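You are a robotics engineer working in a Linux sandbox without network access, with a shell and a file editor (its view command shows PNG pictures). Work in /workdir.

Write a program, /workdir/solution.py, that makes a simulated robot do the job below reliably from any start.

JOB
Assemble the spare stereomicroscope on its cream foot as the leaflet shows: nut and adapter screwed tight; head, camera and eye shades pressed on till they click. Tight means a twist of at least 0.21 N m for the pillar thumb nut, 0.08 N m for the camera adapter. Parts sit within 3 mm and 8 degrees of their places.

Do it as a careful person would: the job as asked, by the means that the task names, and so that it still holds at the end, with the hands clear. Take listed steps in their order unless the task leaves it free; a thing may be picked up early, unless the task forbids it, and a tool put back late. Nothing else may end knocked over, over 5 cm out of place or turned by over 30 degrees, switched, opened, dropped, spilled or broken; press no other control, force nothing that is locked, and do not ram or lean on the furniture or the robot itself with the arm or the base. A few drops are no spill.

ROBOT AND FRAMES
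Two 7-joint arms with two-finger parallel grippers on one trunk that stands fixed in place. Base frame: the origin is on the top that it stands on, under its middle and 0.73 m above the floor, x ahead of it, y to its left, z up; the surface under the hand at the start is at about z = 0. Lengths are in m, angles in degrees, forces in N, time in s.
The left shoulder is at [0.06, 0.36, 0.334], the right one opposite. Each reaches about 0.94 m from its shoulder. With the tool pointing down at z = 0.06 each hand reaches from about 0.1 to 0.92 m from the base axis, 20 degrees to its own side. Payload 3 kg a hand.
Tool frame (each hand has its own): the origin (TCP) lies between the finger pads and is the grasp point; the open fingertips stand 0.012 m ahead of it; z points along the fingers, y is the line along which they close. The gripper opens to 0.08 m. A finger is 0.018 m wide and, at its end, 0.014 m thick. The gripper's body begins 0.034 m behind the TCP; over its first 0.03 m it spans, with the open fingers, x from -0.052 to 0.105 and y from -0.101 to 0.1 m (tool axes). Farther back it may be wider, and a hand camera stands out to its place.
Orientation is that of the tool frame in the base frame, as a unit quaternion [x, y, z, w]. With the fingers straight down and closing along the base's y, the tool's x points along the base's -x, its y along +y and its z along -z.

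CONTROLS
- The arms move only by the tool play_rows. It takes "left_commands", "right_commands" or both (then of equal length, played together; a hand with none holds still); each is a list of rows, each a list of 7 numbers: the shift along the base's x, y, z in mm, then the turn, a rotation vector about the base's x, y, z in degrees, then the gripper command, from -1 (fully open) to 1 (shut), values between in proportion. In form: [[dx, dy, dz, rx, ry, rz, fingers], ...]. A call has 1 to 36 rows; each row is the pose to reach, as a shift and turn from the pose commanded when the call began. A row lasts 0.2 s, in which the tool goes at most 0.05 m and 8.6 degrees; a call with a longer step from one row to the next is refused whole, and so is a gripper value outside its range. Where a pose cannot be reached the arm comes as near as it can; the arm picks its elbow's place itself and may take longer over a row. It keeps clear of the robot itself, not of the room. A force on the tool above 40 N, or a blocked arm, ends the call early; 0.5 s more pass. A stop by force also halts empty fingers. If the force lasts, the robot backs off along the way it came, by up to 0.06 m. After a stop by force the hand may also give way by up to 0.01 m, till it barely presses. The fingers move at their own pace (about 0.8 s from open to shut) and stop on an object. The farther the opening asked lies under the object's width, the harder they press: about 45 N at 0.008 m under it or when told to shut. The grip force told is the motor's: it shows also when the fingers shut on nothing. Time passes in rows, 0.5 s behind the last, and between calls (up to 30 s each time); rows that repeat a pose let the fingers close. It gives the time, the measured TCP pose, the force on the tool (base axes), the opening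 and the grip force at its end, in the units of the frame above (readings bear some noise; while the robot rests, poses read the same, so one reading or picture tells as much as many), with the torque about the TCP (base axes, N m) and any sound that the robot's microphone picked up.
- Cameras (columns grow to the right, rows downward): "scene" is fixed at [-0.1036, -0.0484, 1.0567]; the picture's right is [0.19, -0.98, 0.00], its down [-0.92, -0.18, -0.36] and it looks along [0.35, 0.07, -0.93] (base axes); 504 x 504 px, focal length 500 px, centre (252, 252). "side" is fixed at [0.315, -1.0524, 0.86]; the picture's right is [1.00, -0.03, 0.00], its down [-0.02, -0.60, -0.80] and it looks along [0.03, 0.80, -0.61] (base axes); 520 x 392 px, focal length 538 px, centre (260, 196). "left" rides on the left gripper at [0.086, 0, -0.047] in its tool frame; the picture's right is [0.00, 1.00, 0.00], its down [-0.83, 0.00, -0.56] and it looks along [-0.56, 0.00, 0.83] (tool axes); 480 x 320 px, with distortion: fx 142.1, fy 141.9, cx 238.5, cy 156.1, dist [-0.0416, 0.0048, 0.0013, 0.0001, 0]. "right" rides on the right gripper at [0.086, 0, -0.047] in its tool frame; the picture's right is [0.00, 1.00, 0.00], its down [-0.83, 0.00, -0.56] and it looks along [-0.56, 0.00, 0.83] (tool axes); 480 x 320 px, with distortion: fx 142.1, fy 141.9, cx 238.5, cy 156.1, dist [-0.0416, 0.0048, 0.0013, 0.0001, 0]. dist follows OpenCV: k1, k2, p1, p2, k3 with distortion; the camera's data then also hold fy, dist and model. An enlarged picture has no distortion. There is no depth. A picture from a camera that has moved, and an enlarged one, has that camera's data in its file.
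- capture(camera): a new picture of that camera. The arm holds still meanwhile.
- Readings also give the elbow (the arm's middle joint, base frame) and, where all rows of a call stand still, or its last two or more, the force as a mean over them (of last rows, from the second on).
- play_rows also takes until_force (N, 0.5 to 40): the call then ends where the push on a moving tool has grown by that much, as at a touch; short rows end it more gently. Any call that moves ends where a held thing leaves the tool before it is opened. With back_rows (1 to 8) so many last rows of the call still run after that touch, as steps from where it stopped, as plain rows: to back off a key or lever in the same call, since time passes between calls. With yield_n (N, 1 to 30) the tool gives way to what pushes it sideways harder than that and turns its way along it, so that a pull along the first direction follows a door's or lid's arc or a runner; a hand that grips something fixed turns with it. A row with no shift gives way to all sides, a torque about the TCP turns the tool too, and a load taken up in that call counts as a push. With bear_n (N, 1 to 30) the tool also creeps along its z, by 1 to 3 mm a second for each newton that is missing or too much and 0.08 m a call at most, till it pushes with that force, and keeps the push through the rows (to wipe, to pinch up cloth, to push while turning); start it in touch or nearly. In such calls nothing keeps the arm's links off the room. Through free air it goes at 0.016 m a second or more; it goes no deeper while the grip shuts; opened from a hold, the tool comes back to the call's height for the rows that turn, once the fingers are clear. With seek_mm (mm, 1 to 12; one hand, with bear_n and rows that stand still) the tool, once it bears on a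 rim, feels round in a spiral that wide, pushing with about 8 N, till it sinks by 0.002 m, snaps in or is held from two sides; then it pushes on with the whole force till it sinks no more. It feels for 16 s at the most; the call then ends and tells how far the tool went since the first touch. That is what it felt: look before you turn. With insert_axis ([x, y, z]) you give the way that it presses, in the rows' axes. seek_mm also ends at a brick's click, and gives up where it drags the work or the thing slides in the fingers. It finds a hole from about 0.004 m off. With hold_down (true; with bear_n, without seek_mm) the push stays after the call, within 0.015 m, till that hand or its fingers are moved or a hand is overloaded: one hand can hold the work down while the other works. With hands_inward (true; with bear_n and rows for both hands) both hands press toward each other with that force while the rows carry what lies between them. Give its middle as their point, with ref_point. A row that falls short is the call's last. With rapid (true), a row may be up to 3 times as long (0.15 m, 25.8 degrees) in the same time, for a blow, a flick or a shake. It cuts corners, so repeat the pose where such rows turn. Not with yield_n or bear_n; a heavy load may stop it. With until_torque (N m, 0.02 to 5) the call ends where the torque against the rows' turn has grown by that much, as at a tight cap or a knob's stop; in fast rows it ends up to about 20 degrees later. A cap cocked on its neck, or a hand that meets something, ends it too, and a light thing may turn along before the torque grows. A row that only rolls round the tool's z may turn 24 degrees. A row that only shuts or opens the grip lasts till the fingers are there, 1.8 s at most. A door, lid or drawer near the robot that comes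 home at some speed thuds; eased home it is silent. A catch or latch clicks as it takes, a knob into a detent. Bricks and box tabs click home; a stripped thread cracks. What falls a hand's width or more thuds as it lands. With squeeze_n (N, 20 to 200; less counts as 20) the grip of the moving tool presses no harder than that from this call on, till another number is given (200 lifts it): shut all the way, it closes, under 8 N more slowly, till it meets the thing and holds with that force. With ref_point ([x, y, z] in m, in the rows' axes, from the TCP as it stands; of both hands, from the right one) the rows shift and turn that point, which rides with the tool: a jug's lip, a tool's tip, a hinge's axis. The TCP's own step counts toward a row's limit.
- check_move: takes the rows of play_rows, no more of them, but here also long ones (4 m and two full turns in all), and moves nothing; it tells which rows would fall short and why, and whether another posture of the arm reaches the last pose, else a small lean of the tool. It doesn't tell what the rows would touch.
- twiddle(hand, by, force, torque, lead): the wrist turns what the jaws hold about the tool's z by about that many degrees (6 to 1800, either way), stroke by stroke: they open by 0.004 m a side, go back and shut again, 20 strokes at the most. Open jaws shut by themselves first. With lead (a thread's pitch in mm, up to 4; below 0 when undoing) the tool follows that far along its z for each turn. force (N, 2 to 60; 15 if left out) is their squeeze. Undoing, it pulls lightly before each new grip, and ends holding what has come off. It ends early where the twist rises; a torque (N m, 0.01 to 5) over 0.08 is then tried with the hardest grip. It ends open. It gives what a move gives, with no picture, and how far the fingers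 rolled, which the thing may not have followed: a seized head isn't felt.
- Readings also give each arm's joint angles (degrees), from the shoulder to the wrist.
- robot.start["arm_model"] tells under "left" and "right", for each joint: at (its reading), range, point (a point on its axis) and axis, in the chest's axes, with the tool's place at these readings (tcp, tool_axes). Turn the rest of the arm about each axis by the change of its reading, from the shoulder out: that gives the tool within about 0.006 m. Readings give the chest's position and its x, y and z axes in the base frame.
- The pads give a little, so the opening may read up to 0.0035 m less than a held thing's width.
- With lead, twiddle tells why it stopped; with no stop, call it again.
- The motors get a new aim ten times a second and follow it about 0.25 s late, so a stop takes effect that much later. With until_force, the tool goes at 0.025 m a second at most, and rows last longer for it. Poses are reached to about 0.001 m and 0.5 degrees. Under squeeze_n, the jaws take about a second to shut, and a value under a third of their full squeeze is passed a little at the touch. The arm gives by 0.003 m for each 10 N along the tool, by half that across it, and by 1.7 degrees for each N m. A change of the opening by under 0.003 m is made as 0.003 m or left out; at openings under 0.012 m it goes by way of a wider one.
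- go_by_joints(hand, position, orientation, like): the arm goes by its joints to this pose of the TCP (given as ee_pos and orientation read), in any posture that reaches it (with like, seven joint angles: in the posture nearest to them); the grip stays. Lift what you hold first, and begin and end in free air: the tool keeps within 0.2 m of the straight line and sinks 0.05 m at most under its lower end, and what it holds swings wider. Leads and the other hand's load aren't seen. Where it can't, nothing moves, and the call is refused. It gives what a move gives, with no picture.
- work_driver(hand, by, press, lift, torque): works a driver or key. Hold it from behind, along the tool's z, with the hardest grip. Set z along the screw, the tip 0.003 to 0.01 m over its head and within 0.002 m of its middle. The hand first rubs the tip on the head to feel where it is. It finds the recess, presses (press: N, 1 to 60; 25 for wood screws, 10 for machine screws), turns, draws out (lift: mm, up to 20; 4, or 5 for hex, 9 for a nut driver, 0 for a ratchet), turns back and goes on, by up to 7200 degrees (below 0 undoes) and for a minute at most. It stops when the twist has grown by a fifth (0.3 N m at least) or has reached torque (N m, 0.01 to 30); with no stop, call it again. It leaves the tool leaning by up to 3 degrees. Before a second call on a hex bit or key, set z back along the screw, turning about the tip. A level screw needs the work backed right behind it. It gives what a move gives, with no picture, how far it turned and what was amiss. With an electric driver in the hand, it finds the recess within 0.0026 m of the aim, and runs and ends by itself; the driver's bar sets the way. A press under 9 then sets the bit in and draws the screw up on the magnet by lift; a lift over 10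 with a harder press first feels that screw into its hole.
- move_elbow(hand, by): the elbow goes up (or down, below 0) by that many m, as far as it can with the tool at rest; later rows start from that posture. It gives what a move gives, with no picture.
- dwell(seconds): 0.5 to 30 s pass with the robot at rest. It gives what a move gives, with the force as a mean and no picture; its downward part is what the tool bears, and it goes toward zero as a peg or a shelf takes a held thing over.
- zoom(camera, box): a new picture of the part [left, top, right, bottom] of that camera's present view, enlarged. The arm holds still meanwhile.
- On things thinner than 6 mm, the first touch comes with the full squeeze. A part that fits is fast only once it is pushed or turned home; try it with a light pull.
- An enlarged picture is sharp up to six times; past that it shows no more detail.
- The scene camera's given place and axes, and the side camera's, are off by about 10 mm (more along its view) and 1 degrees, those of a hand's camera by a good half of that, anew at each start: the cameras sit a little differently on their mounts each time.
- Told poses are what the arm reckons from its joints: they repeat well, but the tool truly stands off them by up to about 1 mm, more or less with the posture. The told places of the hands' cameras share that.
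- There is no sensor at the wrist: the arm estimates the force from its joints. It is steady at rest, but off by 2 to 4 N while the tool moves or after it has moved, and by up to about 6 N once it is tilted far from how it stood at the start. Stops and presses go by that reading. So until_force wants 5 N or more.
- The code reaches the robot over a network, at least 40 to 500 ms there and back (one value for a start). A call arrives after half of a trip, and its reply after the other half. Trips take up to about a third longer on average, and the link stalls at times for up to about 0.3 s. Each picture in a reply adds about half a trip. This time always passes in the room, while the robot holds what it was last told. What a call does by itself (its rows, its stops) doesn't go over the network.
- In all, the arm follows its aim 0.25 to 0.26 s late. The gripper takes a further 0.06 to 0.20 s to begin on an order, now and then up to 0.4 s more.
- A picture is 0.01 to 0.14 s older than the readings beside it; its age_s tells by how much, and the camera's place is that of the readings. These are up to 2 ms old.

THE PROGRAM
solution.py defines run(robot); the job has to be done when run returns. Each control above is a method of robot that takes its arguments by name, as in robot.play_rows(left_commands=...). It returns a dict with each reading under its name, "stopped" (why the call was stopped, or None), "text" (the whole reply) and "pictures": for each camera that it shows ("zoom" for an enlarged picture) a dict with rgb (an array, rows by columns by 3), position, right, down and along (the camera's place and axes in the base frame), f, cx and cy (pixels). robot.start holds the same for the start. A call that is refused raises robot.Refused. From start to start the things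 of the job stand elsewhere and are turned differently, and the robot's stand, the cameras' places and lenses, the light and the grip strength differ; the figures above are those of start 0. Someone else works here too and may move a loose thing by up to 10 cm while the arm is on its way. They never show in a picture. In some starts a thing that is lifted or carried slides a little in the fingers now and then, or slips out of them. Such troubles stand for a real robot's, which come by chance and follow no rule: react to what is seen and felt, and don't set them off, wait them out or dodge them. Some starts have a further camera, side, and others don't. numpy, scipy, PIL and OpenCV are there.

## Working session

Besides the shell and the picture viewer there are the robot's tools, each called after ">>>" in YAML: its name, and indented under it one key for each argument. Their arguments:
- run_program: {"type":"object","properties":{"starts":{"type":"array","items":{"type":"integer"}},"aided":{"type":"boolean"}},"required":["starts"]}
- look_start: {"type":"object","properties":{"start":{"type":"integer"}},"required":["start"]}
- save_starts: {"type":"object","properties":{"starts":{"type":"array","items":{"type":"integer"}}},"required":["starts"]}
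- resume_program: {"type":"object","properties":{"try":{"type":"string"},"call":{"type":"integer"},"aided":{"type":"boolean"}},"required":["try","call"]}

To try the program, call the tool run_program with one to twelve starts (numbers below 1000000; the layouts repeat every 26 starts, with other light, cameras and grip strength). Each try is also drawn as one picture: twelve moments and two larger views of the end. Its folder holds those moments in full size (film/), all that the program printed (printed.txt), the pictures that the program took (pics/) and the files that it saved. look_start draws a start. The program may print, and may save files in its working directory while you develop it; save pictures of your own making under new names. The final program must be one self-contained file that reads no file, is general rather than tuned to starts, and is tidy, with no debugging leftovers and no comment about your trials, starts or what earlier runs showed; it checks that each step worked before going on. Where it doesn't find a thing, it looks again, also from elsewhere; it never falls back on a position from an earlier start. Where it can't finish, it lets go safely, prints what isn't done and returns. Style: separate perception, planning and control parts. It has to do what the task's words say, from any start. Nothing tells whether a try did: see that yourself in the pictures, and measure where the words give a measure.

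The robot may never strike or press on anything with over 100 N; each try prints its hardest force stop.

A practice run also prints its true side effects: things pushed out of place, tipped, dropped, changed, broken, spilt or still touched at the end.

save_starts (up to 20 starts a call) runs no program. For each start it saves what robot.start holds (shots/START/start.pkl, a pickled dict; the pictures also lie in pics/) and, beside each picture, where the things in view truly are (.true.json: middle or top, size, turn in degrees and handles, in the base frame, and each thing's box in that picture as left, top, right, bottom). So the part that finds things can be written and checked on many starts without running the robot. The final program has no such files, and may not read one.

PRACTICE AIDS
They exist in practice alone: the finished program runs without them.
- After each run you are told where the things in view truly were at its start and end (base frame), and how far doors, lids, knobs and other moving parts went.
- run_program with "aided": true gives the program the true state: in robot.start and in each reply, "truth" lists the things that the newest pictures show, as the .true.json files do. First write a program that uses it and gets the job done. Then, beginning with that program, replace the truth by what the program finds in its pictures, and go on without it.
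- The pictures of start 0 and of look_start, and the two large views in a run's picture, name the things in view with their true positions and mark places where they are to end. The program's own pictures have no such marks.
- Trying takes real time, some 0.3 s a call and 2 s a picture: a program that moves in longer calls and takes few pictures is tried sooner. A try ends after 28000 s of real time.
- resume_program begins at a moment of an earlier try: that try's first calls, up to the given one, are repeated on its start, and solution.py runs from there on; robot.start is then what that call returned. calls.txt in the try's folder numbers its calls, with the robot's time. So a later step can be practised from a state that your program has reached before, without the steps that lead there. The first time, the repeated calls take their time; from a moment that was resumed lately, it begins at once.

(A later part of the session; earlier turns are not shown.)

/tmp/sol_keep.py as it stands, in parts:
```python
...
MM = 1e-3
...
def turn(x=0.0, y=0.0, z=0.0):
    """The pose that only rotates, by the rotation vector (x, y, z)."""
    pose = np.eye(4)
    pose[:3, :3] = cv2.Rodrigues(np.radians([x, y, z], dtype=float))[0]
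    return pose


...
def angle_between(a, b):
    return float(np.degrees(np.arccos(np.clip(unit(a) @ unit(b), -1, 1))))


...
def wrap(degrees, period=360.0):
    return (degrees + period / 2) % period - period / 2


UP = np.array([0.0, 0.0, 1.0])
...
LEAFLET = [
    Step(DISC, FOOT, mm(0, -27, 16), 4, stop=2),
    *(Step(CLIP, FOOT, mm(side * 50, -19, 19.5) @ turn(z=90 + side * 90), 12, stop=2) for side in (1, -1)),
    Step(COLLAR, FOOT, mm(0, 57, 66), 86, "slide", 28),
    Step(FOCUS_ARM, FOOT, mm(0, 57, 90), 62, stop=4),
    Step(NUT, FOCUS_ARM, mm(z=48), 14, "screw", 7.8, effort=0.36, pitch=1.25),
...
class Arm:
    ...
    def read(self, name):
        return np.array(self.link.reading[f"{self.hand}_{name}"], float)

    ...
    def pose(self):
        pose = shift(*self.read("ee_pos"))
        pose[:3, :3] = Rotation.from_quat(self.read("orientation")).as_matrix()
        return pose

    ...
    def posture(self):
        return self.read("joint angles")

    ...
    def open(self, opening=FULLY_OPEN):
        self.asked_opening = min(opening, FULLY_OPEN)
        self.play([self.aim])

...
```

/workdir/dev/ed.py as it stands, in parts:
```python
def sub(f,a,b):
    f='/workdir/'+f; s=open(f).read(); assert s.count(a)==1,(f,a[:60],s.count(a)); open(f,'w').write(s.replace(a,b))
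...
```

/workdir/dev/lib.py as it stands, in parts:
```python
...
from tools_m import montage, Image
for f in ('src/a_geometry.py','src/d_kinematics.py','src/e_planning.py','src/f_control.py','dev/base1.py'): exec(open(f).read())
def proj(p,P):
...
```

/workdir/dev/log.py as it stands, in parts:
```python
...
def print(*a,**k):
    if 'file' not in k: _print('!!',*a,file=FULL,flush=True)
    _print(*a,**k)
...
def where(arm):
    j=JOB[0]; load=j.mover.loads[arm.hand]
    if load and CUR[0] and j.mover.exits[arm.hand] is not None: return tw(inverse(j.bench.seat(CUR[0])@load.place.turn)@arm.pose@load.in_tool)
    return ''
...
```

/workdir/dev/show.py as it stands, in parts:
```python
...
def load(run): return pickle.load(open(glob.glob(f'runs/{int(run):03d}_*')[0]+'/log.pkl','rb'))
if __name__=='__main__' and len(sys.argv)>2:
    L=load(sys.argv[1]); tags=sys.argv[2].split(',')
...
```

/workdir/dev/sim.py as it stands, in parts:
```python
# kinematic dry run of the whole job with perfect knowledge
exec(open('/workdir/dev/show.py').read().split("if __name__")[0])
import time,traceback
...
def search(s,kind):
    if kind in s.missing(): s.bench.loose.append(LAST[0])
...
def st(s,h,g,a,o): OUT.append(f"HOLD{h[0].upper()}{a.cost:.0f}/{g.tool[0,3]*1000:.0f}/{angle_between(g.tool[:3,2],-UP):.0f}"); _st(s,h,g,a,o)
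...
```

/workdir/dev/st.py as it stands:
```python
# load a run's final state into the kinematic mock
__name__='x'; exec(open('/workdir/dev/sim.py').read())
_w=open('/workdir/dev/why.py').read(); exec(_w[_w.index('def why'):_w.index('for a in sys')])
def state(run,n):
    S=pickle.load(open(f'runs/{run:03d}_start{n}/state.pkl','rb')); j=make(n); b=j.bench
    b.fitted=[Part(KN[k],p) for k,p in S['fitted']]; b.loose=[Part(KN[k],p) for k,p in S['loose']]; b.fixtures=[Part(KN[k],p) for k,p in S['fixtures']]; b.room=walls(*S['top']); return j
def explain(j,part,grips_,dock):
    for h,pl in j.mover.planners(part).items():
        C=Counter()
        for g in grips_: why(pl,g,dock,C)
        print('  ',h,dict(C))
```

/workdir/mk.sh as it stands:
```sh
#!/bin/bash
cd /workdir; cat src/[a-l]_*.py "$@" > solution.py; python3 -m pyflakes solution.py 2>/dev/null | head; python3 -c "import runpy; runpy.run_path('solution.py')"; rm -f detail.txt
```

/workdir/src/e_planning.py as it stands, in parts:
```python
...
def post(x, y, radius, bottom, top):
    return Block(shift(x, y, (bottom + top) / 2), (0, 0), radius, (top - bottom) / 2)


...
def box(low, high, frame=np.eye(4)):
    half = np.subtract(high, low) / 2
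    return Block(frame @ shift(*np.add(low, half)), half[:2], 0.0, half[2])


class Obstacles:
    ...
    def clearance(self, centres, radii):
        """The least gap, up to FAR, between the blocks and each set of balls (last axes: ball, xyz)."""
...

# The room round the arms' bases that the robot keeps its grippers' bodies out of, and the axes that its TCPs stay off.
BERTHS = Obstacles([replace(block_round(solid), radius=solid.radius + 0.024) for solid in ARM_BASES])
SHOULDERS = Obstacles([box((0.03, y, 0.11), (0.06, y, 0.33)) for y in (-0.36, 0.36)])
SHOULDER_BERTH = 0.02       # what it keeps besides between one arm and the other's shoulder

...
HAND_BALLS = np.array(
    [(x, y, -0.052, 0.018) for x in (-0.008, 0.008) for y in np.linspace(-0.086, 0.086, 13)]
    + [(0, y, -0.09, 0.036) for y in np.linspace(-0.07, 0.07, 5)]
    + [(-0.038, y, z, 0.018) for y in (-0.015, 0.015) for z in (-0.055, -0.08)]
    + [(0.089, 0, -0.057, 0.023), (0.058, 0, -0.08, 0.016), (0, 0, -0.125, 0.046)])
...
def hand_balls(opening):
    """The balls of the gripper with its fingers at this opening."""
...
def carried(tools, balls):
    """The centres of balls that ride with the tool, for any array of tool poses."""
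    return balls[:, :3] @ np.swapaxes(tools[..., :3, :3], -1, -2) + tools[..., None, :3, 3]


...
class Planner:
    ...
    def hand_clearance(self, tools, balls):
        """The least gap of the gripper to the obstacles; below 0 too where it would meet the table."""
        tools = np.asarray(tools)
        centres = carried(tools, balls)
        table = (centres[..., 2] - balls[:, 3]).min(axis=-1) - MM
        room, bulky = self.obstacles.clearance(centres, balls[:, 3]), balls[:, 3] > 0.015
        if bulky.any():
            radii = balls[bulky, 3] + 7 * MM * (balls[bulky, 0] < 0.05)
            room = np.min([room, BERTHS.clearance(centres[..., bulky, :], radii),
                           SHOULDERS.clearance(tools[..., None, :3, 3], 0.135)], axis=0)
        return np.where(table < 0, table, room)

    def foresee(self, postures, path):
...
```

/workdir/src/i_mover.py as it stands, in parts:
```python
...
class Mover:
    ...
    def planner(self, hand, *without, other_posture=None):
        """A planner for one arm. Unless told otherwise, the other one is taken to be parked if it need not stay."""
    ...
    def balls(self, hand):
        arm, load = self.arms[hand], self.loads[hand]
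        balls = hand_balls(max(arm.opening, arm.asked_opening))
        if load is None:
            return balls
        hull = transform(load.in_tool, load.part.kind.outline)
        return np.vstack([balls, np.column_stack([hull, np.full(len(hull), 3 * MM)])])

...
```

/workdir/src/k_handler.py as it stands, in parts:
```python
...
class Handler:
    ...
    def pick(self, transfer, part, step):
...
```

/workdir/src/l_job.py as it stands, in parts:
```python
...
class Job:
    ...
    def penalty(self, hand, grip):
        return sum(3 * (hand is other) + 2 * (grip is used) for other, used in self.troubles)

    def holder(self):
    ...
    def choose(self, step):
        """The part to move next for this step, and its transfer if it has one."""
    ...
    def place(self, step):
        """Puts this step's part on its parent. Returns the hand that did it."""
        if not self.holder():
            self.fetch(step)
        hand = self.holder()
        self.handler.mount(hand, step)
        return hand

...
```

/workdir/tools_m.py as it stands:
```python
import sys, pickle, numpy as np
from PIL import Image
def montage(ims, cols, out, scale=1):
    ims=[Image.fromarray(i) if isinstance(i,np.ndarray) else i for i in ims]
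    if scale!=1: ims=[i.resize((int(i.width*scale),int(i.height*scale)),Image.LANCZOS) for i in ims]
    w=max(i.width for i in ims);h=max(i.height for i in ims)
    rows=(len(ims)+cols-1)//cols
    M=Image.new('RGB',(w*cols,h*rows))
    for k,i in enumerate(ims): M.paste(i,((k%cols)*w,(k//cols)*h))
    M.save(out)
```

>>> run_program:
  starts: [1]
  aided: true

```text
start 1: the program ran to its end; ended at 400 s after 489 calls; force stops 0; side effects: none; picture: runs/046_start1/film.png
truly, at the start (base frame, m): microscope foot middle [0.378, -0.018, 0.076], turned -89.0 degrees; stage disc middle [0.135, 0.245, 0.005], turned -140.0 degrees; stage clip middle [0.249, 0.254, 0.009], turned 64.0 degrees; stage clip middle [0.299, 0.114, 0.009], turned 109.0 degrees; stop collar middle [0.236, -0.037, 0.012], turned 179.0 degrees; focus arm middle [0.387, 0.225, 0.024], turned -90.0 degrees; blue focus wheel middle [0.508, 0.268, 0.01], turned -113.0 degrees; blue focus wheel middle [0.221, 0.183, 0.01], turned -138.0 degrees; yellow-banded light ring middle [0.177, -0.131, 0.018], turned -89.0 degrees; zoom objective middle [0.126, 0.029, 0.044], turned -41.0 degrees; ribbed zoom ring middle [0.173, -0.231, 0.01], turned 178.0 degrees; eyepiece middle [0.425, 0.147, 0.025], turned 179.0 degrees; eyepiece middle [0.211, 0.058, 0.025], turned 3.0 degrees; pillar thumb nut middle [0.305, 0.407, 0.01], turned 12.0 degrees; binocular head middle [0.341, -0.173, 0.035], turned -104.0 degrees; camera adapter middle [0.449, -0.269, 0.015], turned 171.0 degrees
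truly, at the end (base frame, m): microscope foot middle [0.378, -0.018, 0.076], turned -89.0 degrees; stage disc middle [0.135, 0.245, 0.005], turned -140.0 degrees; stage clip middle [0.249, 0.254, 0.009], turned 64.0 degrees; stage clip middle [0.299, 0.114, 0.009], turned 109.0 degrees; stop collar middle [0.236, -0.037, 0.012], turned 179.0 degrees; focus arm middle [0.387, 0.225, 0.024], turned -90.0 degrees; blue focus wheel middle [0.508, 0.268, 0.01], turned -113.0 degrees; blue focus wheel middle [0.221, 0.183, 0.01], turned -138.0 degrees; yellow-banded light ring middle [0.177, -0.131, 0.018], turned -89.0 degrees; zoom objective middle [0.126, 0.029, 0.044], turned -41.0 degrees; ribbed zoom ring middle [0.173, -0.231, 0.01], turned 178.0 degrees; eyepiece middle [0.425, 0.147, 0.025], turned 179.0 degrees; eyepiece middle [0.211, 0.058, 0.025], turned 3.0 degrees; pillar thumb nut middle [0.305, 0.407, 0.01], turned 12.0 degrees; binocular head middle [0.341, -0.173, 0.035], turned -104.0 degrees; camera adapter middle [0.449, -0.269, 0.015], turned 171.0 degrees
no visit left 54 0 50 180
no visit right 54 0 0 180
no visit right 54 0 50 180
no visit right 0 0 50 180
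no visit left 90 0 70 0
no visit left 90 40 50 0
no visit left 90 0 25 0
no visit left 90 0 50 180
no visit left 90 0 0 90
no visit left 90 0 30 90
342
```

```bash
cd /workdir && export OMP_NUM_THREADS=1 OPENBLAS_NUM_THREADS=1 && cat > dev/t_x.py <<'E'
import pickle,re,numpy as np,collections
P=pickle.load(open('runs/046_start1/probe.pkl','rb'))
T=collections.defaultdict(list)
rs=np.linspace(215,75,36)
for p in P:
    m=re.search(r'short: row ([\d, ]*)\(row (\d+): ([^;]*);',p['text'])
    if not m: s='ok'
    else:
        rows=[int(x) for x in m[1].replace(',',' ').split()]
        last=36
        while last-1 in rows: last-=1
        s=f"{rs[last-1]:.0f}"+('' if 'body' in m[3] else '?')+('' if last==int(m[2]) else '*') if 36 in rows else 'ok*'
    T[p['key']].append(s)
print(' '*28,*[f'{z:>5}' for z in (12,20,30,40,50,65,80,100,130)])
for k,v in T.items(): print(f'{str(k):28}',*[f'{s:>5}' for s in v])
E
python3 dev/t_x.py
```

```text
                                12    20    30    40    50    65    80   100   130
('left', 54, 0, 70, 0)          87    87   107   107   107   107   107   107   107
('left', 54, 0, 50, 0)         123   123   123   123   111   107   107   107   107
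('left', 54, -40, 50, 0)       127   127   139   143   143   143   143   143   143
('left', 54, -80, 50, 0)       187   187   187   187   187   187   187   187   175
('left', 54, 40, 50, 0)        135   127   135   143   143   143   143   143   143
('left', 54, 0, 25, 0)         171   171   171   171   167   167  135?  131?  123?
('left', 54, 0, 0, 180)        151   151   151   151   151  151?  151?  151?  155?
('left', 54, 0, 25, 180)       127   127   127  127?  131?   131   131   107   107
('left', 54, 0, 0, 90)         203   203   203   203   203   203   203   199  167?
('left', 54, 0, 30, 90)        167   167   167   167   167   167  155?  159?  155?
('left', 54, -60, 25, 180)     167   167   167   167   167   167   167  167?   155
('right', 54, 0, 70, 0)         87    87   107   107   107   107   107   107   107
('right', 54, 0, 50, 0)        123   123   123   123   111   107   107   107  107?
('right', 54, -40, 50, 0)      127   127   135   143   143   143   143   143   143
('right', 54, -80, 50, 0)      183   183   183   183   183   183   183   183   175
('right', 54, 40, 50, 0)       127   127   135   143   143   143   143   143   143
('right', 54, 0, 25, 0)        171   171   171   171   167   167  155?  155?  155?
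('right', 54, 0, 25, 180)     159?  163?  171?  175?  175?  179?  183?   183   175
('right', 54, 0, 0, 90)       215?  215?  215?  215?  215?  215?  215?  215?  215?
('right', 54, 0, 30, 90)       167   167  167?  171?  171?   167   155   155   155
('right', 54, -60, 25, 180)    167   167  167?  175?  179?  187?  187?  191?  191?
('right', 0, 0, 70, 0)          83    83   107   107   107   107   107   107   107
('right', 0, 0, 50, 0)         123   119   119   119   107   107   107  107?  107?
('right', 0, -40, 50, 0)       123   123   131   135   135   135   135   135   135
('right', 0, -80, 50, 0)       179   179   179   179   179   179   179  179?   171
('right', 0, 40, 50, 0)        123   123   135   139   139   139   139   139   139
('right', 0, 0, 25, 0)         167   167   167   167   167   163   163   171   175
('right', 0, 0, 0, 180)        215   215   215   215   215   215   215   215   215
('right', 0, 0, 25, 180)      159?  163?  171?  175?  175?  179?  183?   183   175
('right', 0, 0, 0, 90)         215   215   215   215   215   215   215  215?   215
('right', 0, 0, 30, 90)        163   163  167?  171?  171?   163   151   151   155
('right', 0, -60, 25, 180)    159?  159?  167?  175?  179?  187?  187?  191?  191?
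('left', 90, 0, 50, 0)        123*  123*  123*  123*  107*   107   107   107   107
('left', 90, -40, 50, 0)      127*  127*  135*   143   143   143   143   143   143
('left', 90, -80, 50, 0)       187   187   187   187   187   187   187   187   175
('left', 90, 0, 0, 180)       151?  155?  167?  175?  179?  183?  187?  187?  191?
('left', 90, 0, 25, 180)      127*  127*  127*   127   127   127   127   107  107?
('left', 90, -60, 25, 180)     171   171   171   171   171   171   171   171   151
```

```bash
cd /workdir && export OMP_NUM_THREADS=1 OPENBLAS_NUM_THREADS=1 && ./mk.sh && cat > dev/t_guard.py <<'E'
exec(open('/workdir/dev/show.py').read().split("if __name__")[0])
import re
P=sum((pickle.load(open(f'runs/{n}_start1/probe.pkl','rb')) for n in ('032','033','046')),[])
OK=[];NO=[]
for p in P:
    m=re.search(r'short: row ([\d, ]*)\(row (\d+): ([^;]*);',p['text']); op=p.get('open',.08); n=len(p['path'])
    rows=[int(x) for x in m[1].replace(',',' ').split()] if m else []
    for i,T in enumerate(p['path']):
        if i+1 not in rows: OK.append((T,op))
    if m and 'body' in m[3] and int(m[2])>1 and 'no clear posture' in p['text']:
        i=int(m[2])-1; NO.append((p['path'][i],op,p['hand'],p.get('key')))
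def local(T):
    T=T.copy(); s=np.sign(T[1,3]); return T,np.array([.06,.36*s])
TO=np.array([t for t,_ in OK]); TN=np.array([t[0] for t in NO])
keep=np.abs(TO[:,1,3])>.1; TO=TO[keep]; OO=np.array([o for _,o in OK])[keep]
def axis(T): return np.stack([np.full(len(T),.06),.36*np.sign(T[:,1,3])],1)
def bar(T,L,z0,x0=0):
    pts=np.array([(x0,y,z0,0) for y in np.linspace(-L,L,21)]); C=carried(T,pts)
    d=np.linalg.norm(C[...,:2]-axis(T)[:,None],axis=-1); i=d.argmin(1); return d.min(1),C[np.arange(len(T)),i,2]
def berth(T):
    b=HAND_BALLS; return BERTHS.clearance(carried(T,b),b[:,3]+7*MM*(b[:,0]<.05))
bn=berth(TN); bo=berth(TO)
if __name__=='__main__':
    print(len(TO),len(TN),'unexplained by berths',(bn>0).sum(),'ok but berth<0',(bo<0).sum(),bo.min())
    U=TN[bn>0.001]; res=[]
    for L in np.arange(0,.11,.01):
        for z0 in np.arange(-.06,.021,.005):
            d,z=bar(TO,L,z0); du,zu=bar(U,L,z0)
            for zc in np.arange(0.0,.08,.005):
                D=d[z>zc].min(); res.append((((du<D+.001)&(zu>zc-.001)).sum(),L,z0,zc,D))
    print(len(U)); print(np.round(sorted(res,reverse=True)[:8],3))
E
python3 dev/t_guard.py
```

```text
11081 419 unexplained by berths 294 ok but berth<0 119 -0.03357215212704199
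275
[[33.    0.05 -0.    0.04  0.11]
 [29.    0.05  0.01  0.04  0.1 ]
 [29.    0.05  0.01  0.04  0.11]
 [29.    0.05  0.01  0.04  0.11]
 [29.    0.05 -0.    0.05  0.11]
 [29.    0.05 -0.    0.04  0.11]
 [29.    0.05 -0.01  0.05  0.11]
 [29.    0.05 -0.01  0.04  0.11]]
```

```bash
cd /workdir && export OMP_NUM_THREADS=1 OPENBLAS_NUM_THREADS=1 && cat > dev/t_x.py <<'E'
__name__='x'; exec(open('dev/t_guard.py').read())
bad=[]
for p in P:
    m=re.search(r'short: row ([\d, ]*)\(row (\d+): ([^;]*);',p['text'])
    if not m: bad.append(p['text'][:200])
print(len(bad),set(bad))
np.set_printoptions(precision=0)
def desc(T):
    s=np.sign(T[1,3]); v=T[:2,3]-(.06,.36*s); az=np.degrees(np.arctan2(v[1],v[0])); zt=T[:3,2]
    return np.array([np.hypot(*v)*1e3,T[2,3]*1e3,-s*az,angle_between(zt,-UP),wrap(np.degrees(np.arctan2(-zt[1],-zt[0]))-az,360),T[2,0]*100])
for i in np.argsort(bo)[:119:8]: print(desc(TO[i]),round(bo[i]*1e3))
print('refused, not explained')
for i in np.flatnonzero(bn>.001)[::8]: print(desc(TN[i]),round(bn[i]*1e3),NO[i][1:],round(bar(TN[i:i+1],.05,0)[0][0]*1e3))
E
python3 dev/t_x.py
```

```text
191 {'every row is in reach'}
[127. 130.  54.  25.   0.  42.] -34
[ 175.  130.   54.    0. -180.   -0.] -19
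[ 183.  130.   54.    0. -180.   -0.] -11
[111.  50.   0.  50.   0.  77.] -7
[111.  65.  90.  50.   0.  77.] -7
[111. 130.  54.  50.   0.  77.] -7
[111. 100.  54.  25.   0. -42.] -5
[170.  29.  96.  20.  35.   0.] -3
[171.  12.  54.  25. -60. -42.] -3
[115. 100.   0.  50.   0.  77.] -3
[115. 100.  54.  50.  -0.  77.] -3
[159.  32.  58.   0. -38.  -0.] -2
[159. 130.  54.  25.   0.  42.] -2
[123.  40.   0.  50.   0.  77.] -1
[201.  17.  18.   0. -70.  -0.] 0
refused, not explained
[302.  39.  86.  45. -65.  71.] 60 (0.08, 'right', None) 258
[337.  31.  85.  15.  68.  26.] 60 (0.08, 'right', None) 291
[203.  28.  80.   0. -98.  -0.] 3 (0.08, 'right', None) 154
[ 208.   23.   45.   30. -157.   50.] 11 (0.08, 'right', None) 194
[ 201.   38.   52.    0. -161.   -0.] 9 (0.08, 'right', None) 190
[204.  29.  -7.   0. 179.  -0.] 4 (0.08, 'left', None) 204
[204.  40.  34.   0. 163.  -0.] 11 (0.08, 'left', None) 196
[135.  21.  53.  45.   2.  71.] 1 (0.08, 'right', None) 135
[135.  32.  41.  45.  24.  71.] 4 (0.0296, 'right', None) 123
[140.  29.  34.  45.  -5.   0.] 2 (0.0296, 'right', None) 105
[115.  34.  63.  70. -11.  94.] 27 (0.08, 'left', None) 113
[110.  28.  38.  70.  -2.  94.] 22 (0.0298, 'left', None) 110
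[100.  26.   7.  70.   6.  94.] 12 (0.0796, 'left', None) 100
[135.  30.  55.  45.  15.  71.] 2 (0.0796, 'left', None) 131
[135.  28.  33.  45. -17.  71.] 3 (0.0298, 'left', None) 129
[140.  27.  23.  45.   4.   0.] 3 (0.0298, 'left', None) 105
[127.  12.  54.  50. -40.  77.] 6 (0.08, 'left', ('left', 54, -40, 50, 0)) 102
[143. 130.  54.  50. -40.  77.] 29 (0.08, 'left', ('left', 54, -40, 50, 0)) 117
[127.  20.  54.  50.  40.  77.] 6 (0.08, 'left', ('left', 54, 40, 50, 0)) 102
[171.  12.  54.  25.   0.  42.] 3 (0.08, 'left', ('left', 54, 0, 25, 0)) 171
[131.  65.  54.  25.   0. -42.] 8 (0.08, 'left', ('left', 54, 0, 25, 180)) 131
[167.  12.  54.  30.   0.   0.] 6 (0.08, 'left', ('left', 54, 0, 30, 90)) 124
[167.  50.  54.  25. -60. -42.] 1 (0.08, 'left', ('left', 54, -60, 25, 180)) 126
[107. 100.  54.  70.   0.  94.] 26 (0.08, 'right', ('right', 54, 0, 70, 0)) 107
[143.  80.  54.  50. -40.  77.] 29 (0.08, 'right', ('right', 54, -40, 50, 0)) 117
[175. 130.  54.  50. -80.  77.] 2 (0.08, 'right', ('right', 54, -80, 50, 0)) 126
[143. 100.  54.  50.  40.  77.] 29 (0.08, 'right', ('right', 54, 40, 50, 0)) 117
[175. 130.  54.  25.   0. -42.] 58 (0.08, 'right', ('right', 54, 0, 25, 180)) 175
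[107.  80.   0.  70.   0.  94.] 26 (0.08, 'right', ('right', 0, 0, 70, 0)) 107
[135.  65.   0.  50. -40.  77.] 21 (0.08, 'right', ('right', 0, -40, 50, 0)) 110
[139.  50.   0.  50.  40.  77.] 21 (0.08, 'right', ('right', 0, 40, 50, 0)) 114
[183. 100.   0.  25.   0. -42.] 60 (0.08, 'right', ('right', 0, 0, 25, 180)) 183
[143.  80.  90.  50. -40.  77.] 29 (0.08, 'left', ('left', 90, -40, 50, 0)) 117
[175. 130.  90.  50. -80.  77.] 2 (0.08, 'left', ('left', 90, -80, 50, 0)) 126
[171.  65.  90.  25. -60. -42.] 5 (0.08, 'left', ('left', 90, -60, 25, 180)) 130
```

```bash
cd /workdir && export OMP_NUM_THREADS=1 OPENBLAS_NUM_THREADS=1 && cat > dev/t_x.py <<'E'
__name__='x'; exec(open('dev/t_guard.py').read())
ON=np.array([n[1] for n in NO])
sel=np.array([ (n[3] is not None and (n[2]=='left' or n[3][3]>=50)) or (n[3] is None and angle_between(n[0][:3,2],-UP)>60) for n in NO])&(bn>.008)
U,OU=TN[sel],ON[sel]; print(len(U))
def fing(T,O,pts,use):
    out=[];zz=[]
    for x,y,z in pts:
        for s in (1,-1):
            p=T[:,:3,3]+T[:,:3,0]*x+T[:,:3,1]*(s*(y+(O if use else O*0+.08)/2))[:,None]+T[:,:3,2]*z
            out.append(np.linalg.norm(p[:,:2]-axis(T),axis=1)); zz.append(p[:,2])
    return np.array(out),np.array(zz)
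near=np.linalg.norm(TO[:,:2,3]-axis(TO),axis=1)<.19; A,OA=TO[near],OO[near]
res=[]
for use in (0,1):
  for y in np.arange(-.01,.06,.005):
    for z in np.arange(-.04,.021,.005):
        d,h=fing(A,OA,[(0,y,z)],use); du,hu=fing(U,OU,[(0,y,z)],use)
        for zc in np.arange(0.01,.07,.004):
            D=np.sort(d[h>zc])[3]; res.append(((((du<D+.003)&(hu>zc-.003)).any(0)).sum(),use,y*1e3,z*1e3,zc*1e3,D*1e3))
np.set_printoptions(precision=0)
print(np.array(sorted(res,reverse=True)[:8])); print(np.array(sorted([r for r in res if r[1]==0],reverse=True)[:3]))
E
python3 dev/t_x.py
```

```text
87
[[ 52.   1.  10.  15.  22. 103.]
 [ 52.   1.   5.  15.  22. 105.]
 [ 52.   1.   5.  10.  22. 106.]
 [ 52.   1.   5.   5.  26. 112.]
 [ 51.   1.   5.  -0.  26. 114.]
 [ 51.   1.   0.   5.  26. 112.]
 [ 51.   1.   0.  -0.  26. 115.]
 [ 50.   1.   0. -10.  30. 122.]]
[[ 50.   0.   5.  15.  22. 103.]
 [ 49.   0.   0.   5.  26. 111.]
 [ 46.   0.   5.  10.  26. 106.]]
```

```bash
cd /workdir && export OMP_NUM_THREADS=1 OPENBLAS_NUM_THREADS=1 && cat > dev/t_x.py <<'E'
__name__='x'; exec(open('dev/t_guard.py').read())
np.set_printoptions(precision=0)
ON=np.array([n[1] for n in NO]); n=len(HAND_BALLS)
def desc(T):
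    s=np.sign(T[1,3]); v=T[:2,3]-(.06,.36*s); az=np.degrees(np.arctan2(v[1],v[0])); zt=T[:3,2]
    return np.array([np.hypot(*v)*1e3,T[2,3]*1e3,-s*az,angle_between(zt,-UP),wrap(np.degrees(np.arctan2(-zt[1],-zt[0]))-az,360),T[2,0]*100])
def fd(T,op,zc,sl=slice(n,None)):
    b=hand_balls(round(op,3))[sl]; C=carried(T,b); d=np.linalg.norm(C[:,:2]-axis(T[None])[0],axis=1)-b[:,3]
    return np.where(C[:,2]+b[:,3]>zc,d,1).min()
near=np.linalg.norm(TO[:,:2,3]-axis(TO),axis=1)<.19; A,OA=TO[near],OO[near]
for zc in (.02,.025,.03,.035,.04):
    print(zc,np.sort([fd(T,o,zc) for T,o in zip(A,OA)])[[0,1,3,10,30,60,100]]*1e3)
idx=np.flatnonzero(bn>.008); D=np.array([fd(TN[i],ON[i],.03) for i in idx]); 
for i,d in sorted(zip(idx,D),key=lambda a:a[1])[::3]: print(round(d*1e3),desc(TN[i]),round(bn[i]*1e3),NO[i][1:3],NO[i][3] and NO[i][3][2:])
E
python3 dev/t_x.py
```

```text
0.02 [77. 77. 79. 83. 89. 95. 99.]
0.025 [ 80.  83.  84.  88.  93.  99. 102.]
0.03 [ 93.  94.  96.  98. 100. 103. 104.]
0.035 [ 98. 100. 100. 102. 105. 105. 107.]
0.04 [ 98. 100. 100. 103. 105. 105. 108.]
91 [100.  26.   7.  70.   6.  94.] 12 (0.0796, 'left') None
95 [110.  25.  74.  70. -13.  94.] 22 (0.0796, 'left') None
97 [135.  30.  54.  50.  40.  77.] 14 (0.08, 'left') (40, 50, 0)
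97 [135.  50.   0.  50. -40.  77.] 17 (0.08, 'right') (-40, 50, 0)
97 [135. 100.   0.  50. -40.  77.] 21 (0.08, 'right') (-40, 50, 0)
97 [135.  30.  54.  50. -40.  77.] 14 (0.08, 'right') (-40, 50, 0)
99 [105.  35.  57.  70.   1.  94.] 17 (0.08, 'left') None
100 [139.  40.   0.  50.  40.  77.] 18 (0.08, 'right') (40, 50, 0)
100 [139.  80.   0.  50.  40.  77.] 25 (0.08, 'right') (40, 50, 0)
101 [115.  34.  63.  70. -11.  94.] 27 (0.08, 'left') None
101 [107.  30.  54.  70.   0.  94.] 19 (0.08, 'left') (0, 70, 0)
101 [107.  65.  54.  70.   0.  94.] 26 (0.08, 'left') (0, 70, 0)
101 [107. 130.  54.  70.   0.  94.] 26 (0.08, 'left') (0, 70, 0)
101 [107.  50.  54.  70.   0.  94.] 21 (0.08, 'right') (0, 70, 0)
101 [107. 100.  54.  70.   0.  94.] 26 (0.08, 'right') (0, 70, 0)
101 [107.  40.   0.  70.   0.  94.] 19 (0.08, 'right') (0, 70, 0)
101 [107.  80.   0.  70.   0.  94.] 26 (0.08, 'right') (0, 70, 0)
102 [125.  33.  82.  70.  23.  94.] 36 (0.08, 'left') None
104 [143.  40.  54.  50.  40.  77.] 22 (0.08, 'left') (40, 50, 0)
104 [143.  80.  54.  50.  40.  77.] 29 (0.08, 'left') (40, 50, 0)
104 [143.  40.  54.  50.  40.  77.] 22 (0.08, 'right') (40, 50, 0)
104 [143.  80.  54.  50.  40.  77.] 29 (0.08, 'right') (40, 50, 0)
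104 [143.  40.  90.  50. -40.  77.] 22 (0.08, 'left') (-40, 50, 0)
104 [143.  80.  90.  50. -40.  77.] 29 (0.08, 'left') (-40, 50, 0)
104 [143.  40.  54.  50. -40.  77.] 22 (0.08, 'left') (-40, 50, 0)
104 [143.  80.  54.  50. -40.  77.] 29 (0.08, 'left') (-40, 50, 0)
104 [143.  40.  54.  50. -40.  77.] 22 (0.08, 'right') (-40, 50, 0)
104 [143.  80.  54.  50. -40.  77.] 29 (0.08, 'right') (-40, 50, 0)
115 [167.  65.  54.  30.   0.   0.] 8 (0.08, 'left') (0, 30, 90)
125 [131.  80.  54.  25.   0. -42.] 8 (0.08, 'left') (0, 25, 180)
153 [ 200.   28.   32.   15. -142.  -26.] 14 (0.08, 'left') None
167 [175. 130.   0.  25.   0. -42.] 58 (0.08, 'right') (0, 25, 180)
170 [211.  59.  73.  30.  41.  50.] 60 (0.08, 'right') None
176 [189.  48.  52.  15.   9.  26.] 9 (0.08, 'left') None
180 [ 218.   37.   70.   15. -152.  -26.] 19 (0.08, 'right') None
216 [254.  34.  84.  45. -35.  71.] 60 (0.08, 'right') None
253 [303.  35.  77.  45. -57.  71.] 60 (0.08, 'right') None
272 [345.  38.  80.   0.  93.  -0.] 60 (0.08, 'right') None
294 [305.  24.  79.  15.  -8. -26.] 60 (0.08, 'right') None
315 [ 339.   25.   79.   30. -173.   50.] 60 (0.08, 'right') None
```

```bash
cd /workdir && export OMP_NUM_THREADS=1 OPENBLAS_NUM_THREADS=1 && cat dev/ed.py && cat > dev/t_x.py <<'E'
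exec(open('dev/ed.py').read())
sub('src/e_planning.py','''# The room round the arms' bases that the robot keeps its grippers' bodies out of, and the axes that its TCPs stay off.
''','''# The room round the arms' bases that the robot keeps its grippers' bodies out of, and the room that its fingers shun.
''')
sub('src/e_planning.py','''SHOULDERS = Obstacles([box((0.03, y, 0.11), (0.06, y, 0.33)) for y in (-0.36, 0.36)])
''','''FINGER_BERTHS = Obstacles([post(0.058, y, 0.106, 0.029, 0.4) for y in (-0.36, 0.36)])
''')
sub('src/e_planning.py','''        room, bulky = self.obstacles.clearance(centres, balls[:, 3]), balls[:, 3] > 0.015
        if bulky.any():
            radii = balls[bulky, 3] + 7 * MM * (balls[bulky, 0] < 0.05)
            room = np.min([room, BERTHS.clearance(centres[..., bulky, :], radii),
                           SHOULDERS.clearance(tools[..., None, :3, 3], 0.135)], axis=0)
        return np.where(table < 0, table, room)
''','''        room, bulky = self.obstacles.clearance(centres, balls[:, 3]), balls[:, 3] > 0.015
        radii = balls[:, 3] + 7 * MM * (bulky & (balls[:, 0] < 0.05))
        for berths, which in ((BERTHS, bulky), (FINGER_BERTHS, ~bulky)):
            if which.any():
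                room = np.minimum(room, berths.clearance(centres[..., which, :], radii[which]))
        return np.where(table < 0, table, room)
''')
sub('src/l_job.py','''        return sum(3 * (hand is other) + 2 * (grip is used) for other, used in self.troubles)
''','''        """What speaks against a hand and a grip from the troubles of the present step."""
        surplus = sum(1 if hand == other else -1 for other, _ in self.troubles)
        return 3 * max(surplus, 0) + 3 * sum(grip is used for _, used in self.troubles)
''')
E
python3 dev/t_x.py && ./mk.sh && cat dev/sim_all.sh && cat > dev/t_x.py <<'E'
exec(open('dev/st.py').read())
j=state(45,30); b=j.bench
print([(p.kind.name,(p.centre*1e3).round()) for p in b.loose])
step=LEAFLET[15]
def show(part,T):
    tool=part.pose@T.pick.turn@T.grip.tool
    print(T.hand,round(T.cost,1),'straight' if T.place.dock.fall is None else 'relay',(tool[:3,3]*1e3).round(),tool[:3,2].round(2),T.pick.posture.round(),'finger',FINGER_BERTHS.clearance(carried(tool,hand_balls(.042)[len(HAND_BALLS):]),hand_balls(.042)[len(HAND_BALLS):,3]).round(4))
for k in range(8):
    t=time.time(); part,T=j.choose(step)
    if not T: print('none'); break
    show(part,T); j.troubles.append((T.hand,T.grip))
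E
python3 dev/t_x.py
```

```text
def sub(f,a,b):
    f='/workdir/'+f; s=open(f).read(); assert s.count(a)==1,(f,a[:60],s.count(a)); open(f,'w').write(s.replace(a,b))
def between(f,a,b,new):
    f='/workdir/'+f; s=open(f).read(); assert s.count(a)==1,(f,a[:60],s.count(a)); i=s.index(a); j=s.index(b,i+len(a)) if b else len(s); open(f,'w').write(s[:i]+new+s[j:])
cd /workdir; export OMP_NUM_THREADS=1 OPENBLAS_NUM_THREADS=1; (python3 dev/sim.py ${1:-0 1 2 3 4 5 6} > /tmp/a.txt 2>&1 &  python3 dev/sim.py ${2:-7 8 9 10 11 12} > /tmp/b.txt 2>&1; wait); cat /tmp/a.txt /tmp/b.txt | uniq | cut -c1-260
[('eye shade', array([ 321., -437.,    9.])), ('eye shade', array([ 336., -146.,    9.])), ('eyepiece', array([ 138., -254.,   25.]))]
left 7.1 straight [ 138. -254.   37.] [-0.21 -0.37 -0.91] [ 34.  28.  43. 132.  -0.   9. -49.] finger 0.0129
right 9.1 straight [ 138. -254.   37.] [-0.67 -0.39 -0.63] [-20.  11.  57. 157.  -1.  68.  11.] finger 0.0042
left 10.1 straight [ 138. -254.   37.] [-0.21 -0.37 -0.91] [ 34.  28.  43. 132.  -0.   9. -49.] finger 0.0129
right 7.8 relay [ 145. -252.   24.] [-0.74 -0.2  -0.64] [ 23.   7.   7. 158.  12.  64.   5.] finger 0.0062
left 7.6 relay [ 142. -253.   28.] [-0.84 -0.22 -0.5 ] [ 69.  46. -11.  97.  66.  80.  35.] finger 0.0011
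right 8.1 relay [ 145. -252.   31.] [-0.74 -0.2  -0.64] [ 24.   5.   6. 158.  12.  66.   5.] finger 0.0041
left 8.2 relay [ 141. -253.   28.] [-0.74 -0.2  -0.64] [ 59.  39.   6. 103.  52.  64.  43.] finger 0.0009
right 8.5 relay [ 140. -253.   40.] [-0.75 -0.43 -0.5 ] [  6.  -5.  36. 165.  12.  79.   1.] finger 0.0068
```

```bash
cd /workdir && export OMP_NUM_THREADS=1 OPENBLAS_NUM_THREADS=1 && cat > dev/t_x.py <<'E'
__name__='x'; exec(open('dev/t_guard.py').read())
np.set_printoptions(precision=0)
ON=np.array([n[1] for n in NO]); n=len(HAND_BALLS)
def desc(T):
    s=np.sign(T[1,3]); v=T[:2,3]-(.06,.36*s); az=np.degrees(np.arctan2(v[1],v[0])); zt=T[:3,2]
    return np.array([np.hypot(*v)*1e3,T[2,3]*1e3,-s*az,angle_between(zt,-UP),wrap(np.degrees(np.arctan2(-zt[1],-zt[0]))-az,360),T[2,0]*100])
G=dict(bar=slice(0,26),up=slice(26,31),box=slice(31,35),cam=slice(35,37),fl=slice(37,38))
def g(T,op):
    b=hand_balls(round(op,3)); C=carried(T,b); r=b[:,3]+7*MM*(b[:,0]<.05)
    return np.array([BERTHS.clearance(C[s],r[s]) for s in G.values()]+[FINGER_BERTHS.clearance(C[n:],b[n:,3])])*1e3
rows=[(g(T,o),T,h) for T,o,h,k in NO]
rows=[r for r in rows if r[0].min()>0 and r[0].min()<25]
print(len(rows),list(G))
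for k in range(6):
    R=sorted([r for r in rows if r[0].argmin()==k],key=lambda r:-r[0].min())
    print(k,len(R),np.array([r[0].min() for r in R]))
    for r in R[:7]: print('   ',r[0],desc(r[1]),r[2])
near=np.linalg.norm(TO[:,:2,3]-axis(TO),axis=1)<.22; A=np.array([g(T,o) for T,o in zip(TO[near],OO[near]) if T[2,3]<.06])
for k in range(6): print(k,np.sort(A[:,k])[[0,1,3,10,30,60,100]])
E
python3 dev/t_x.py
```

```text
168 ['bar', 'up', 'box', 'cam', 'fl']
0 81 [8. 8. 7. 6. 6. 6. 6. 6. 6. 6. 6. 6. 6. 6. 6. 6. 6. 6. 5. 5. 5. 5. 5. 5. 5. 5. 5. 5. 5. 5. 4. 4. 4. 4. 4. 4. 4. 4. 4. 4. 4. 4. 3. 3. 3. 3. 3. 3. 3. 3. 3. 3. 3. 2. 2. 2. 2. 2. 2. 2. 2. 2. 2. 2. 2. 2. 2. 2. 2. 2. 2. 2. 1.
 1. 1. 1. 1. 0. 0. 0. 0.]
    [ 8. 27. 60. 60. 60. 11.] [167.  65.  54.  30.   0.   0.] left
    [ 8. 27. 60. 60. 60. 11.] [167.  65.  54.  30.   0.   0.] right
    [ 7. 22. 44. 60. 60. 13.] [171. 100.  90.  25. -60. -42.] left
    [ 6. 22. 60. 60. 60. 18.] [187.  50.  54.  50. -80.  77.] left
    [ 6. 22. 60. 60. 60. 18.] [187.  65.  54.  50. -80.  77.] left
    [ 6. 22. 60. 60. 60. 18.] [187.  80.  54.  50. -80.  77.] left
    [ 6. 24. 60. 60. 60. 18.] [187. 100.  54.  50. -80.  77.] left
1 22 [14.  9.  8.  6.  6.  4.  3.  3.  2.  2.  2.  2.  2.  2.  2.  1.  1.  1.  1.  0.  0.  0.]
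    [24. 14. 60. 16. 35. 49.] [ 200.   28.   32.   15. -142.  -26.] left
    [19.  9. 60. 28. 39. 44.] [ 201.   31.  -14.   15. -136.  -26.] left
    [17.  8. 60. 53. 54. 42.] [208.  49.  47.  15. 126. -26.] right
    [14.  6. 60. 43. 45. 40.] [204.  32.  36.  15. 128. -26.] right
    [17.  6. 42. 60. 43. 39.] [ 201.   42.   52.   15. -132.   26.] right
    [ 6.  4. 60. 60. 60. 30.] [207.  38.  45.  15. 101.  26.] right
    [ 4.  3. 60. 60. 60. 26.] [203.  28.  80.   0. -98.  -0.] right
2 14 [8. 8. 4. 4. 3. 3. 3. 3. 3. 2. 1. 1. 1. 0.]
    [33. 41.  8. 60. 50. 20.] [131.  80.  54.  25.   0. -42.] left
    [33. 38.  8. 60. 50. 20.] [131.  65.  54.  25.   0. -42.] left
    [22. 34.  4. 60. 39. 21.] [127.  20.  54.  25.   0. -42.] left
    [25. 34.  4. 60. 39. 17.] [127.  30.  54.  25.   0. -42.] left
    [29. 37.  3. 60. 46. 15.] [127.  80.  90.  25.   0. -42.] left
    [27. 35.  3. 60. 43. 10.] [121.  39.  17.  30.   1. -50.] right
    [29. 34.  3. 60. 40. 15.] [127.  40.  90.  25.   0. -42.] left
3 45 [19. 14. 11. 10. 10.  9.  9.  8.  7.  7.  5.  5.  4.  4.  4.  4.  4.  3.  3.  3.  3.  3.  3.  3.  3.  3.  3.  3.  3.  2.  2.  2.  2.  2.  2.  2.  2.  2.  2.  2.  1.  1.  1.  0.  0.]
    [54. 41. 60. 19. 50. 60.] [ 218.   37.   70.   15. -152.  -26.] right
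    [60. 60. 60. 14. 60. 60.] [175. 130.   0.  25.   0.  42.] right
    [60. 60. 60. 11. 60. 60.] [204.  40.  34.   0. 163.  -0.] left
    [60. 60. 60. 10. 60. 59.] [171. 100.   0.  25.   0.  42.] right
    [60. 56. 60. 10. 60. 60.] [200.  26.  28.   0. 159.  -0.] right
    [60. 58. 60.  9. 60. 60.] [ 201.   38.   52.    0. -161.   -0.] right
    [60. 60. 60.  9. 60. 60.] [189.  48.  52.  15.   9.  26.] left
4 1 [11.]
    [38. 16. 17. 60. 11. 60.] [ 208.   23.   45.   30. -157.   50.] right
5 5 [6. 1. 1. 1. 1.]
    [10. 31. 46. 14. 60.  6.] [135.  12.  54.  50.  40.  77.] left
    [11. 28. 56.  6. 60.  1.] [127.  12.  54.  50. -40.  77.] left
    [11. 28. 56.  6. 60.  1.] [127.  12.  54.  50. -40.  77.] right
    [ 9. 29. 23.  2. 57.  1.] [90. 16. 65. 70. 10. 94.] right
    [ 5. 26. 39.  6. 60.  1.] [127.  12.  54.  50.  40.  77.] right
0 [-10.  -7.  -6.  -3.   1.   3.   5.]
1 [-2. -2.  2.  4.  7. 10. 14.]
2 [-3. -2.  1.  5.  9. 15. 21.]
3 [-7. -7. -3. -1.  2.  3.  7.]
4 [14. 14. 16. 19. 27. 38. 46.]
5 [-5. -5. -4. -4. -2. -1.  0.]
```

```bash
cd /workdir && export OMP_NUM_THREADS=1 OPENBLAS_NUM_THREADS=1 && sed -i 's/radii = balls\[:, 3\] + 7 \* MM \* (bulky/radii = balls[:, 3] + 11 * MM * (bulky/' src/e_planning.py && ./mk.sh && cat > dev/t_x.py <<'E'
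exec(open('dev/st.py').read())
j=state(45,30); b=j.bench
step=LEAFLET[15]
def show(part,T):
    tool=part.pose@T.pick.turn@T.grip.tool
    print(T.hand,round(T.cost,1),'straight' if T.place.dock.fall is None else 'relay',(tool[:3,3]*1e3).round(),tool[:3,2].round(2),T.pick.posture.round(),'finger',FINGER_BERTHS.clearance(carried(tool,hand_balls(.042)[len(HAND_BALLS):]),hand_balls(.042)[len(HAND_BALLS):,3]).round(4),'body',j.mover.planner(T.hand,part).hand_clearance(tool,HAND_BALLS).round(4))
for k in range(5):
    t=time.time(); part,T=j.choose(step)
    if not T: print('none'); break
    show(part,T); j.troubles.append((T.hand,T.grip))
E
python3 dev/t_x.py; time bash dev/sim_all.sh
```

```text
right 9.1 straight [ 138. -254.   37.] [-0.67 -0.39 -0.63] [-20.  11.  57. 157.  -1.  68.  11.] finger 0.0042 body 0.0099
left 7.1 relay [ 145. -252.   31.] [-0.74 -0.2  -0.64] [ 59.  39.   5. 103.  52.  64.  43.] finger 0.0041 body 0.0159
left 7.6 relay [ 142. -253.   28.] [-0.84 -0.22 -0.5 ] [ 69.  46. -11.  97.  66.  80.  35.] finger 0.0011 body 0.0228
right 7.8 relay [ 145. -252.   24.] [-0.74 -0.2  -0.64] [ 23.   7.   7. 158.  12.  64.   5.] finger 0.0062 body 0.0159
left 8.2 relay [ 141. -253.   28.] [-0.74 -0.2  -0.64] [ 59.  39.   6. 103.  52.  64.  43.] finger 0.0009 body 0.013
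0 stageR1 stageL1 stageR3 stop R3 focusL1 pillaR1 focusR2 focusL3 lightL0 zoom L2 zoom L1 binocL0 camerL7 HOLDR1/38/90 camerR1 eyepiL0 eyepiL1 eye sL1 eye sL2 resets 56 rows 2087 18 s
1 stageR7 stageR2 stageR3 stop L4 focusR2 pillaR2 focusR2 focusR2 lightL0 zoom L2 zoom L3 binocL0 camerR6 HOLDL2/-38/90 camerR3 eyepiL0 eyepiR0 eye sR1 eye sL2 resets 79 rows 2115 24 s
2 stageR1 stageL2 stageL12 stop R4 focusL2 pillaL1 focusL2 focusL3 lightL1 zoom L3 zoom R2 binocL1 camerR6 HOLDR2/38/90 camerL0 eyepiL1 eyepiR1 eye sR1 eye sR2 resets 79 rows 2023 31 s
3 stageR2 stageR3 stageL4 stop R5 focusL1 pillaR1 focusL2 focusL9r focusL2 lightL0 zoom R3 zoom R1 binocL1 camerL4 HOLDL2/-38/90 camerL6 eyepiL1 eyepiR3 eye sR1 eye sL2 resets 76 rows 2289 35 s
4 stageL1 stageR1 stageL1 stop R3 focusR5 pillaL6 focusL5 focusR4 lightR1 zoom L2 zoom R7 binocL2 camerL6r camerL5 HOLDR2/-38/90 camerR0 eyepiL0 eyepiR9 eye sR2 eye sR2 resets 88 rows 2512 31 s
5 stageR7 stageL1 stageL2 stop L3 focusR1 pillaR0 focusL2 focusL14r focusR4 lightL4 zoom L0 zoom R1 binocL8r binocL0 camerR5 HOLDR2/38/90 camerL0 eyepiL2 eyepiR3 eye sL1 eye sL4 resets 76 rows 2318 75 s
6 stageR1 stageR2 stageR2 stop L3 focusR1 pillaR0 focusR3 focusL6 lightL0 zoom R4 zoom R0 binocR8r binocR4 camerR10r camerR11 HOLDL2/-38/90 camerL0 eyepiL1 eyepiR0 eye sL0 eye sR0 resets 81 rows 2262 35 s
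7 stageL9r stageL2 stageR8 binocR4r stageL9 stop R4 focusL1 pillaL0 focusL1 focusL4 lightL1 zoom L1 zoom R4 binocR1 camerL6 HOLDL1/-38/90 camerL0 eyepiR0 eyepiR0 eye sR1 eye sR2 resets 77 rows 2349 36 s
8 stageL4 stageL2 stageR2 stop R4 focusR2 pillaR1 focusL1 focusL4 lightR0 zoom L0 zoom L7 binocL0 camerR11r camerR3 HOLDL2/-38/90 camerL1 eyepiL0 eyepiR2 eye sL1 eye sL6 resets 72 rows 2342 31 s
9 stageR2 stageR3r stageR2 stageR10 stop R4 focusL1 pillaL1 focusR1 focusR1 lightL4 zoom L0 zoom R6 binocL2 camerL6 HOLDL1/-38/90 camerL3 eyepiL1 eyepiR2 eye sR1 eye sR0 resets 76 rows 2247 20 s
eyepiece: the left arm has no free way
10 stageL2 stageL2 stageR2 stop R4 focusR1 pillaL0 focusR4 focusR2 lightR1 zoom L0 zoom L0 binocL2 camerR10 HOLDL4/-38/90 camerL4 eyepiL2 eyepiL5 eyepiL9 eye sR1 eye sR4 resets 77 rows 2036 50 s
11 stageR1 stageR3 stageR5r stageR10 stop R4 focusL1 pillaR0 focusR1 focusR3 lightR0 zoom L3 zoom L1 binocR1 camerR6 HOLDL2/-38/90 camerL1 eyepiL0 eyepiL3 eye sR1 eye sR8 resets 83 rows 2439 42 s
12 stageL2 stageR2 stageR7 stop L3 focusR2 pillaR2 focusL4 focusL2 lightR1 zoom L0 zoom L1 binocL1 camerR7 HOLDR1/38/90 camerR4 eyepiR0 eyepiR2 eye sR0 eye sR0 resets 61 rows 2202 20 s
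real	4m9.247s
user	7m24.385s
sys	0m0.415s
```

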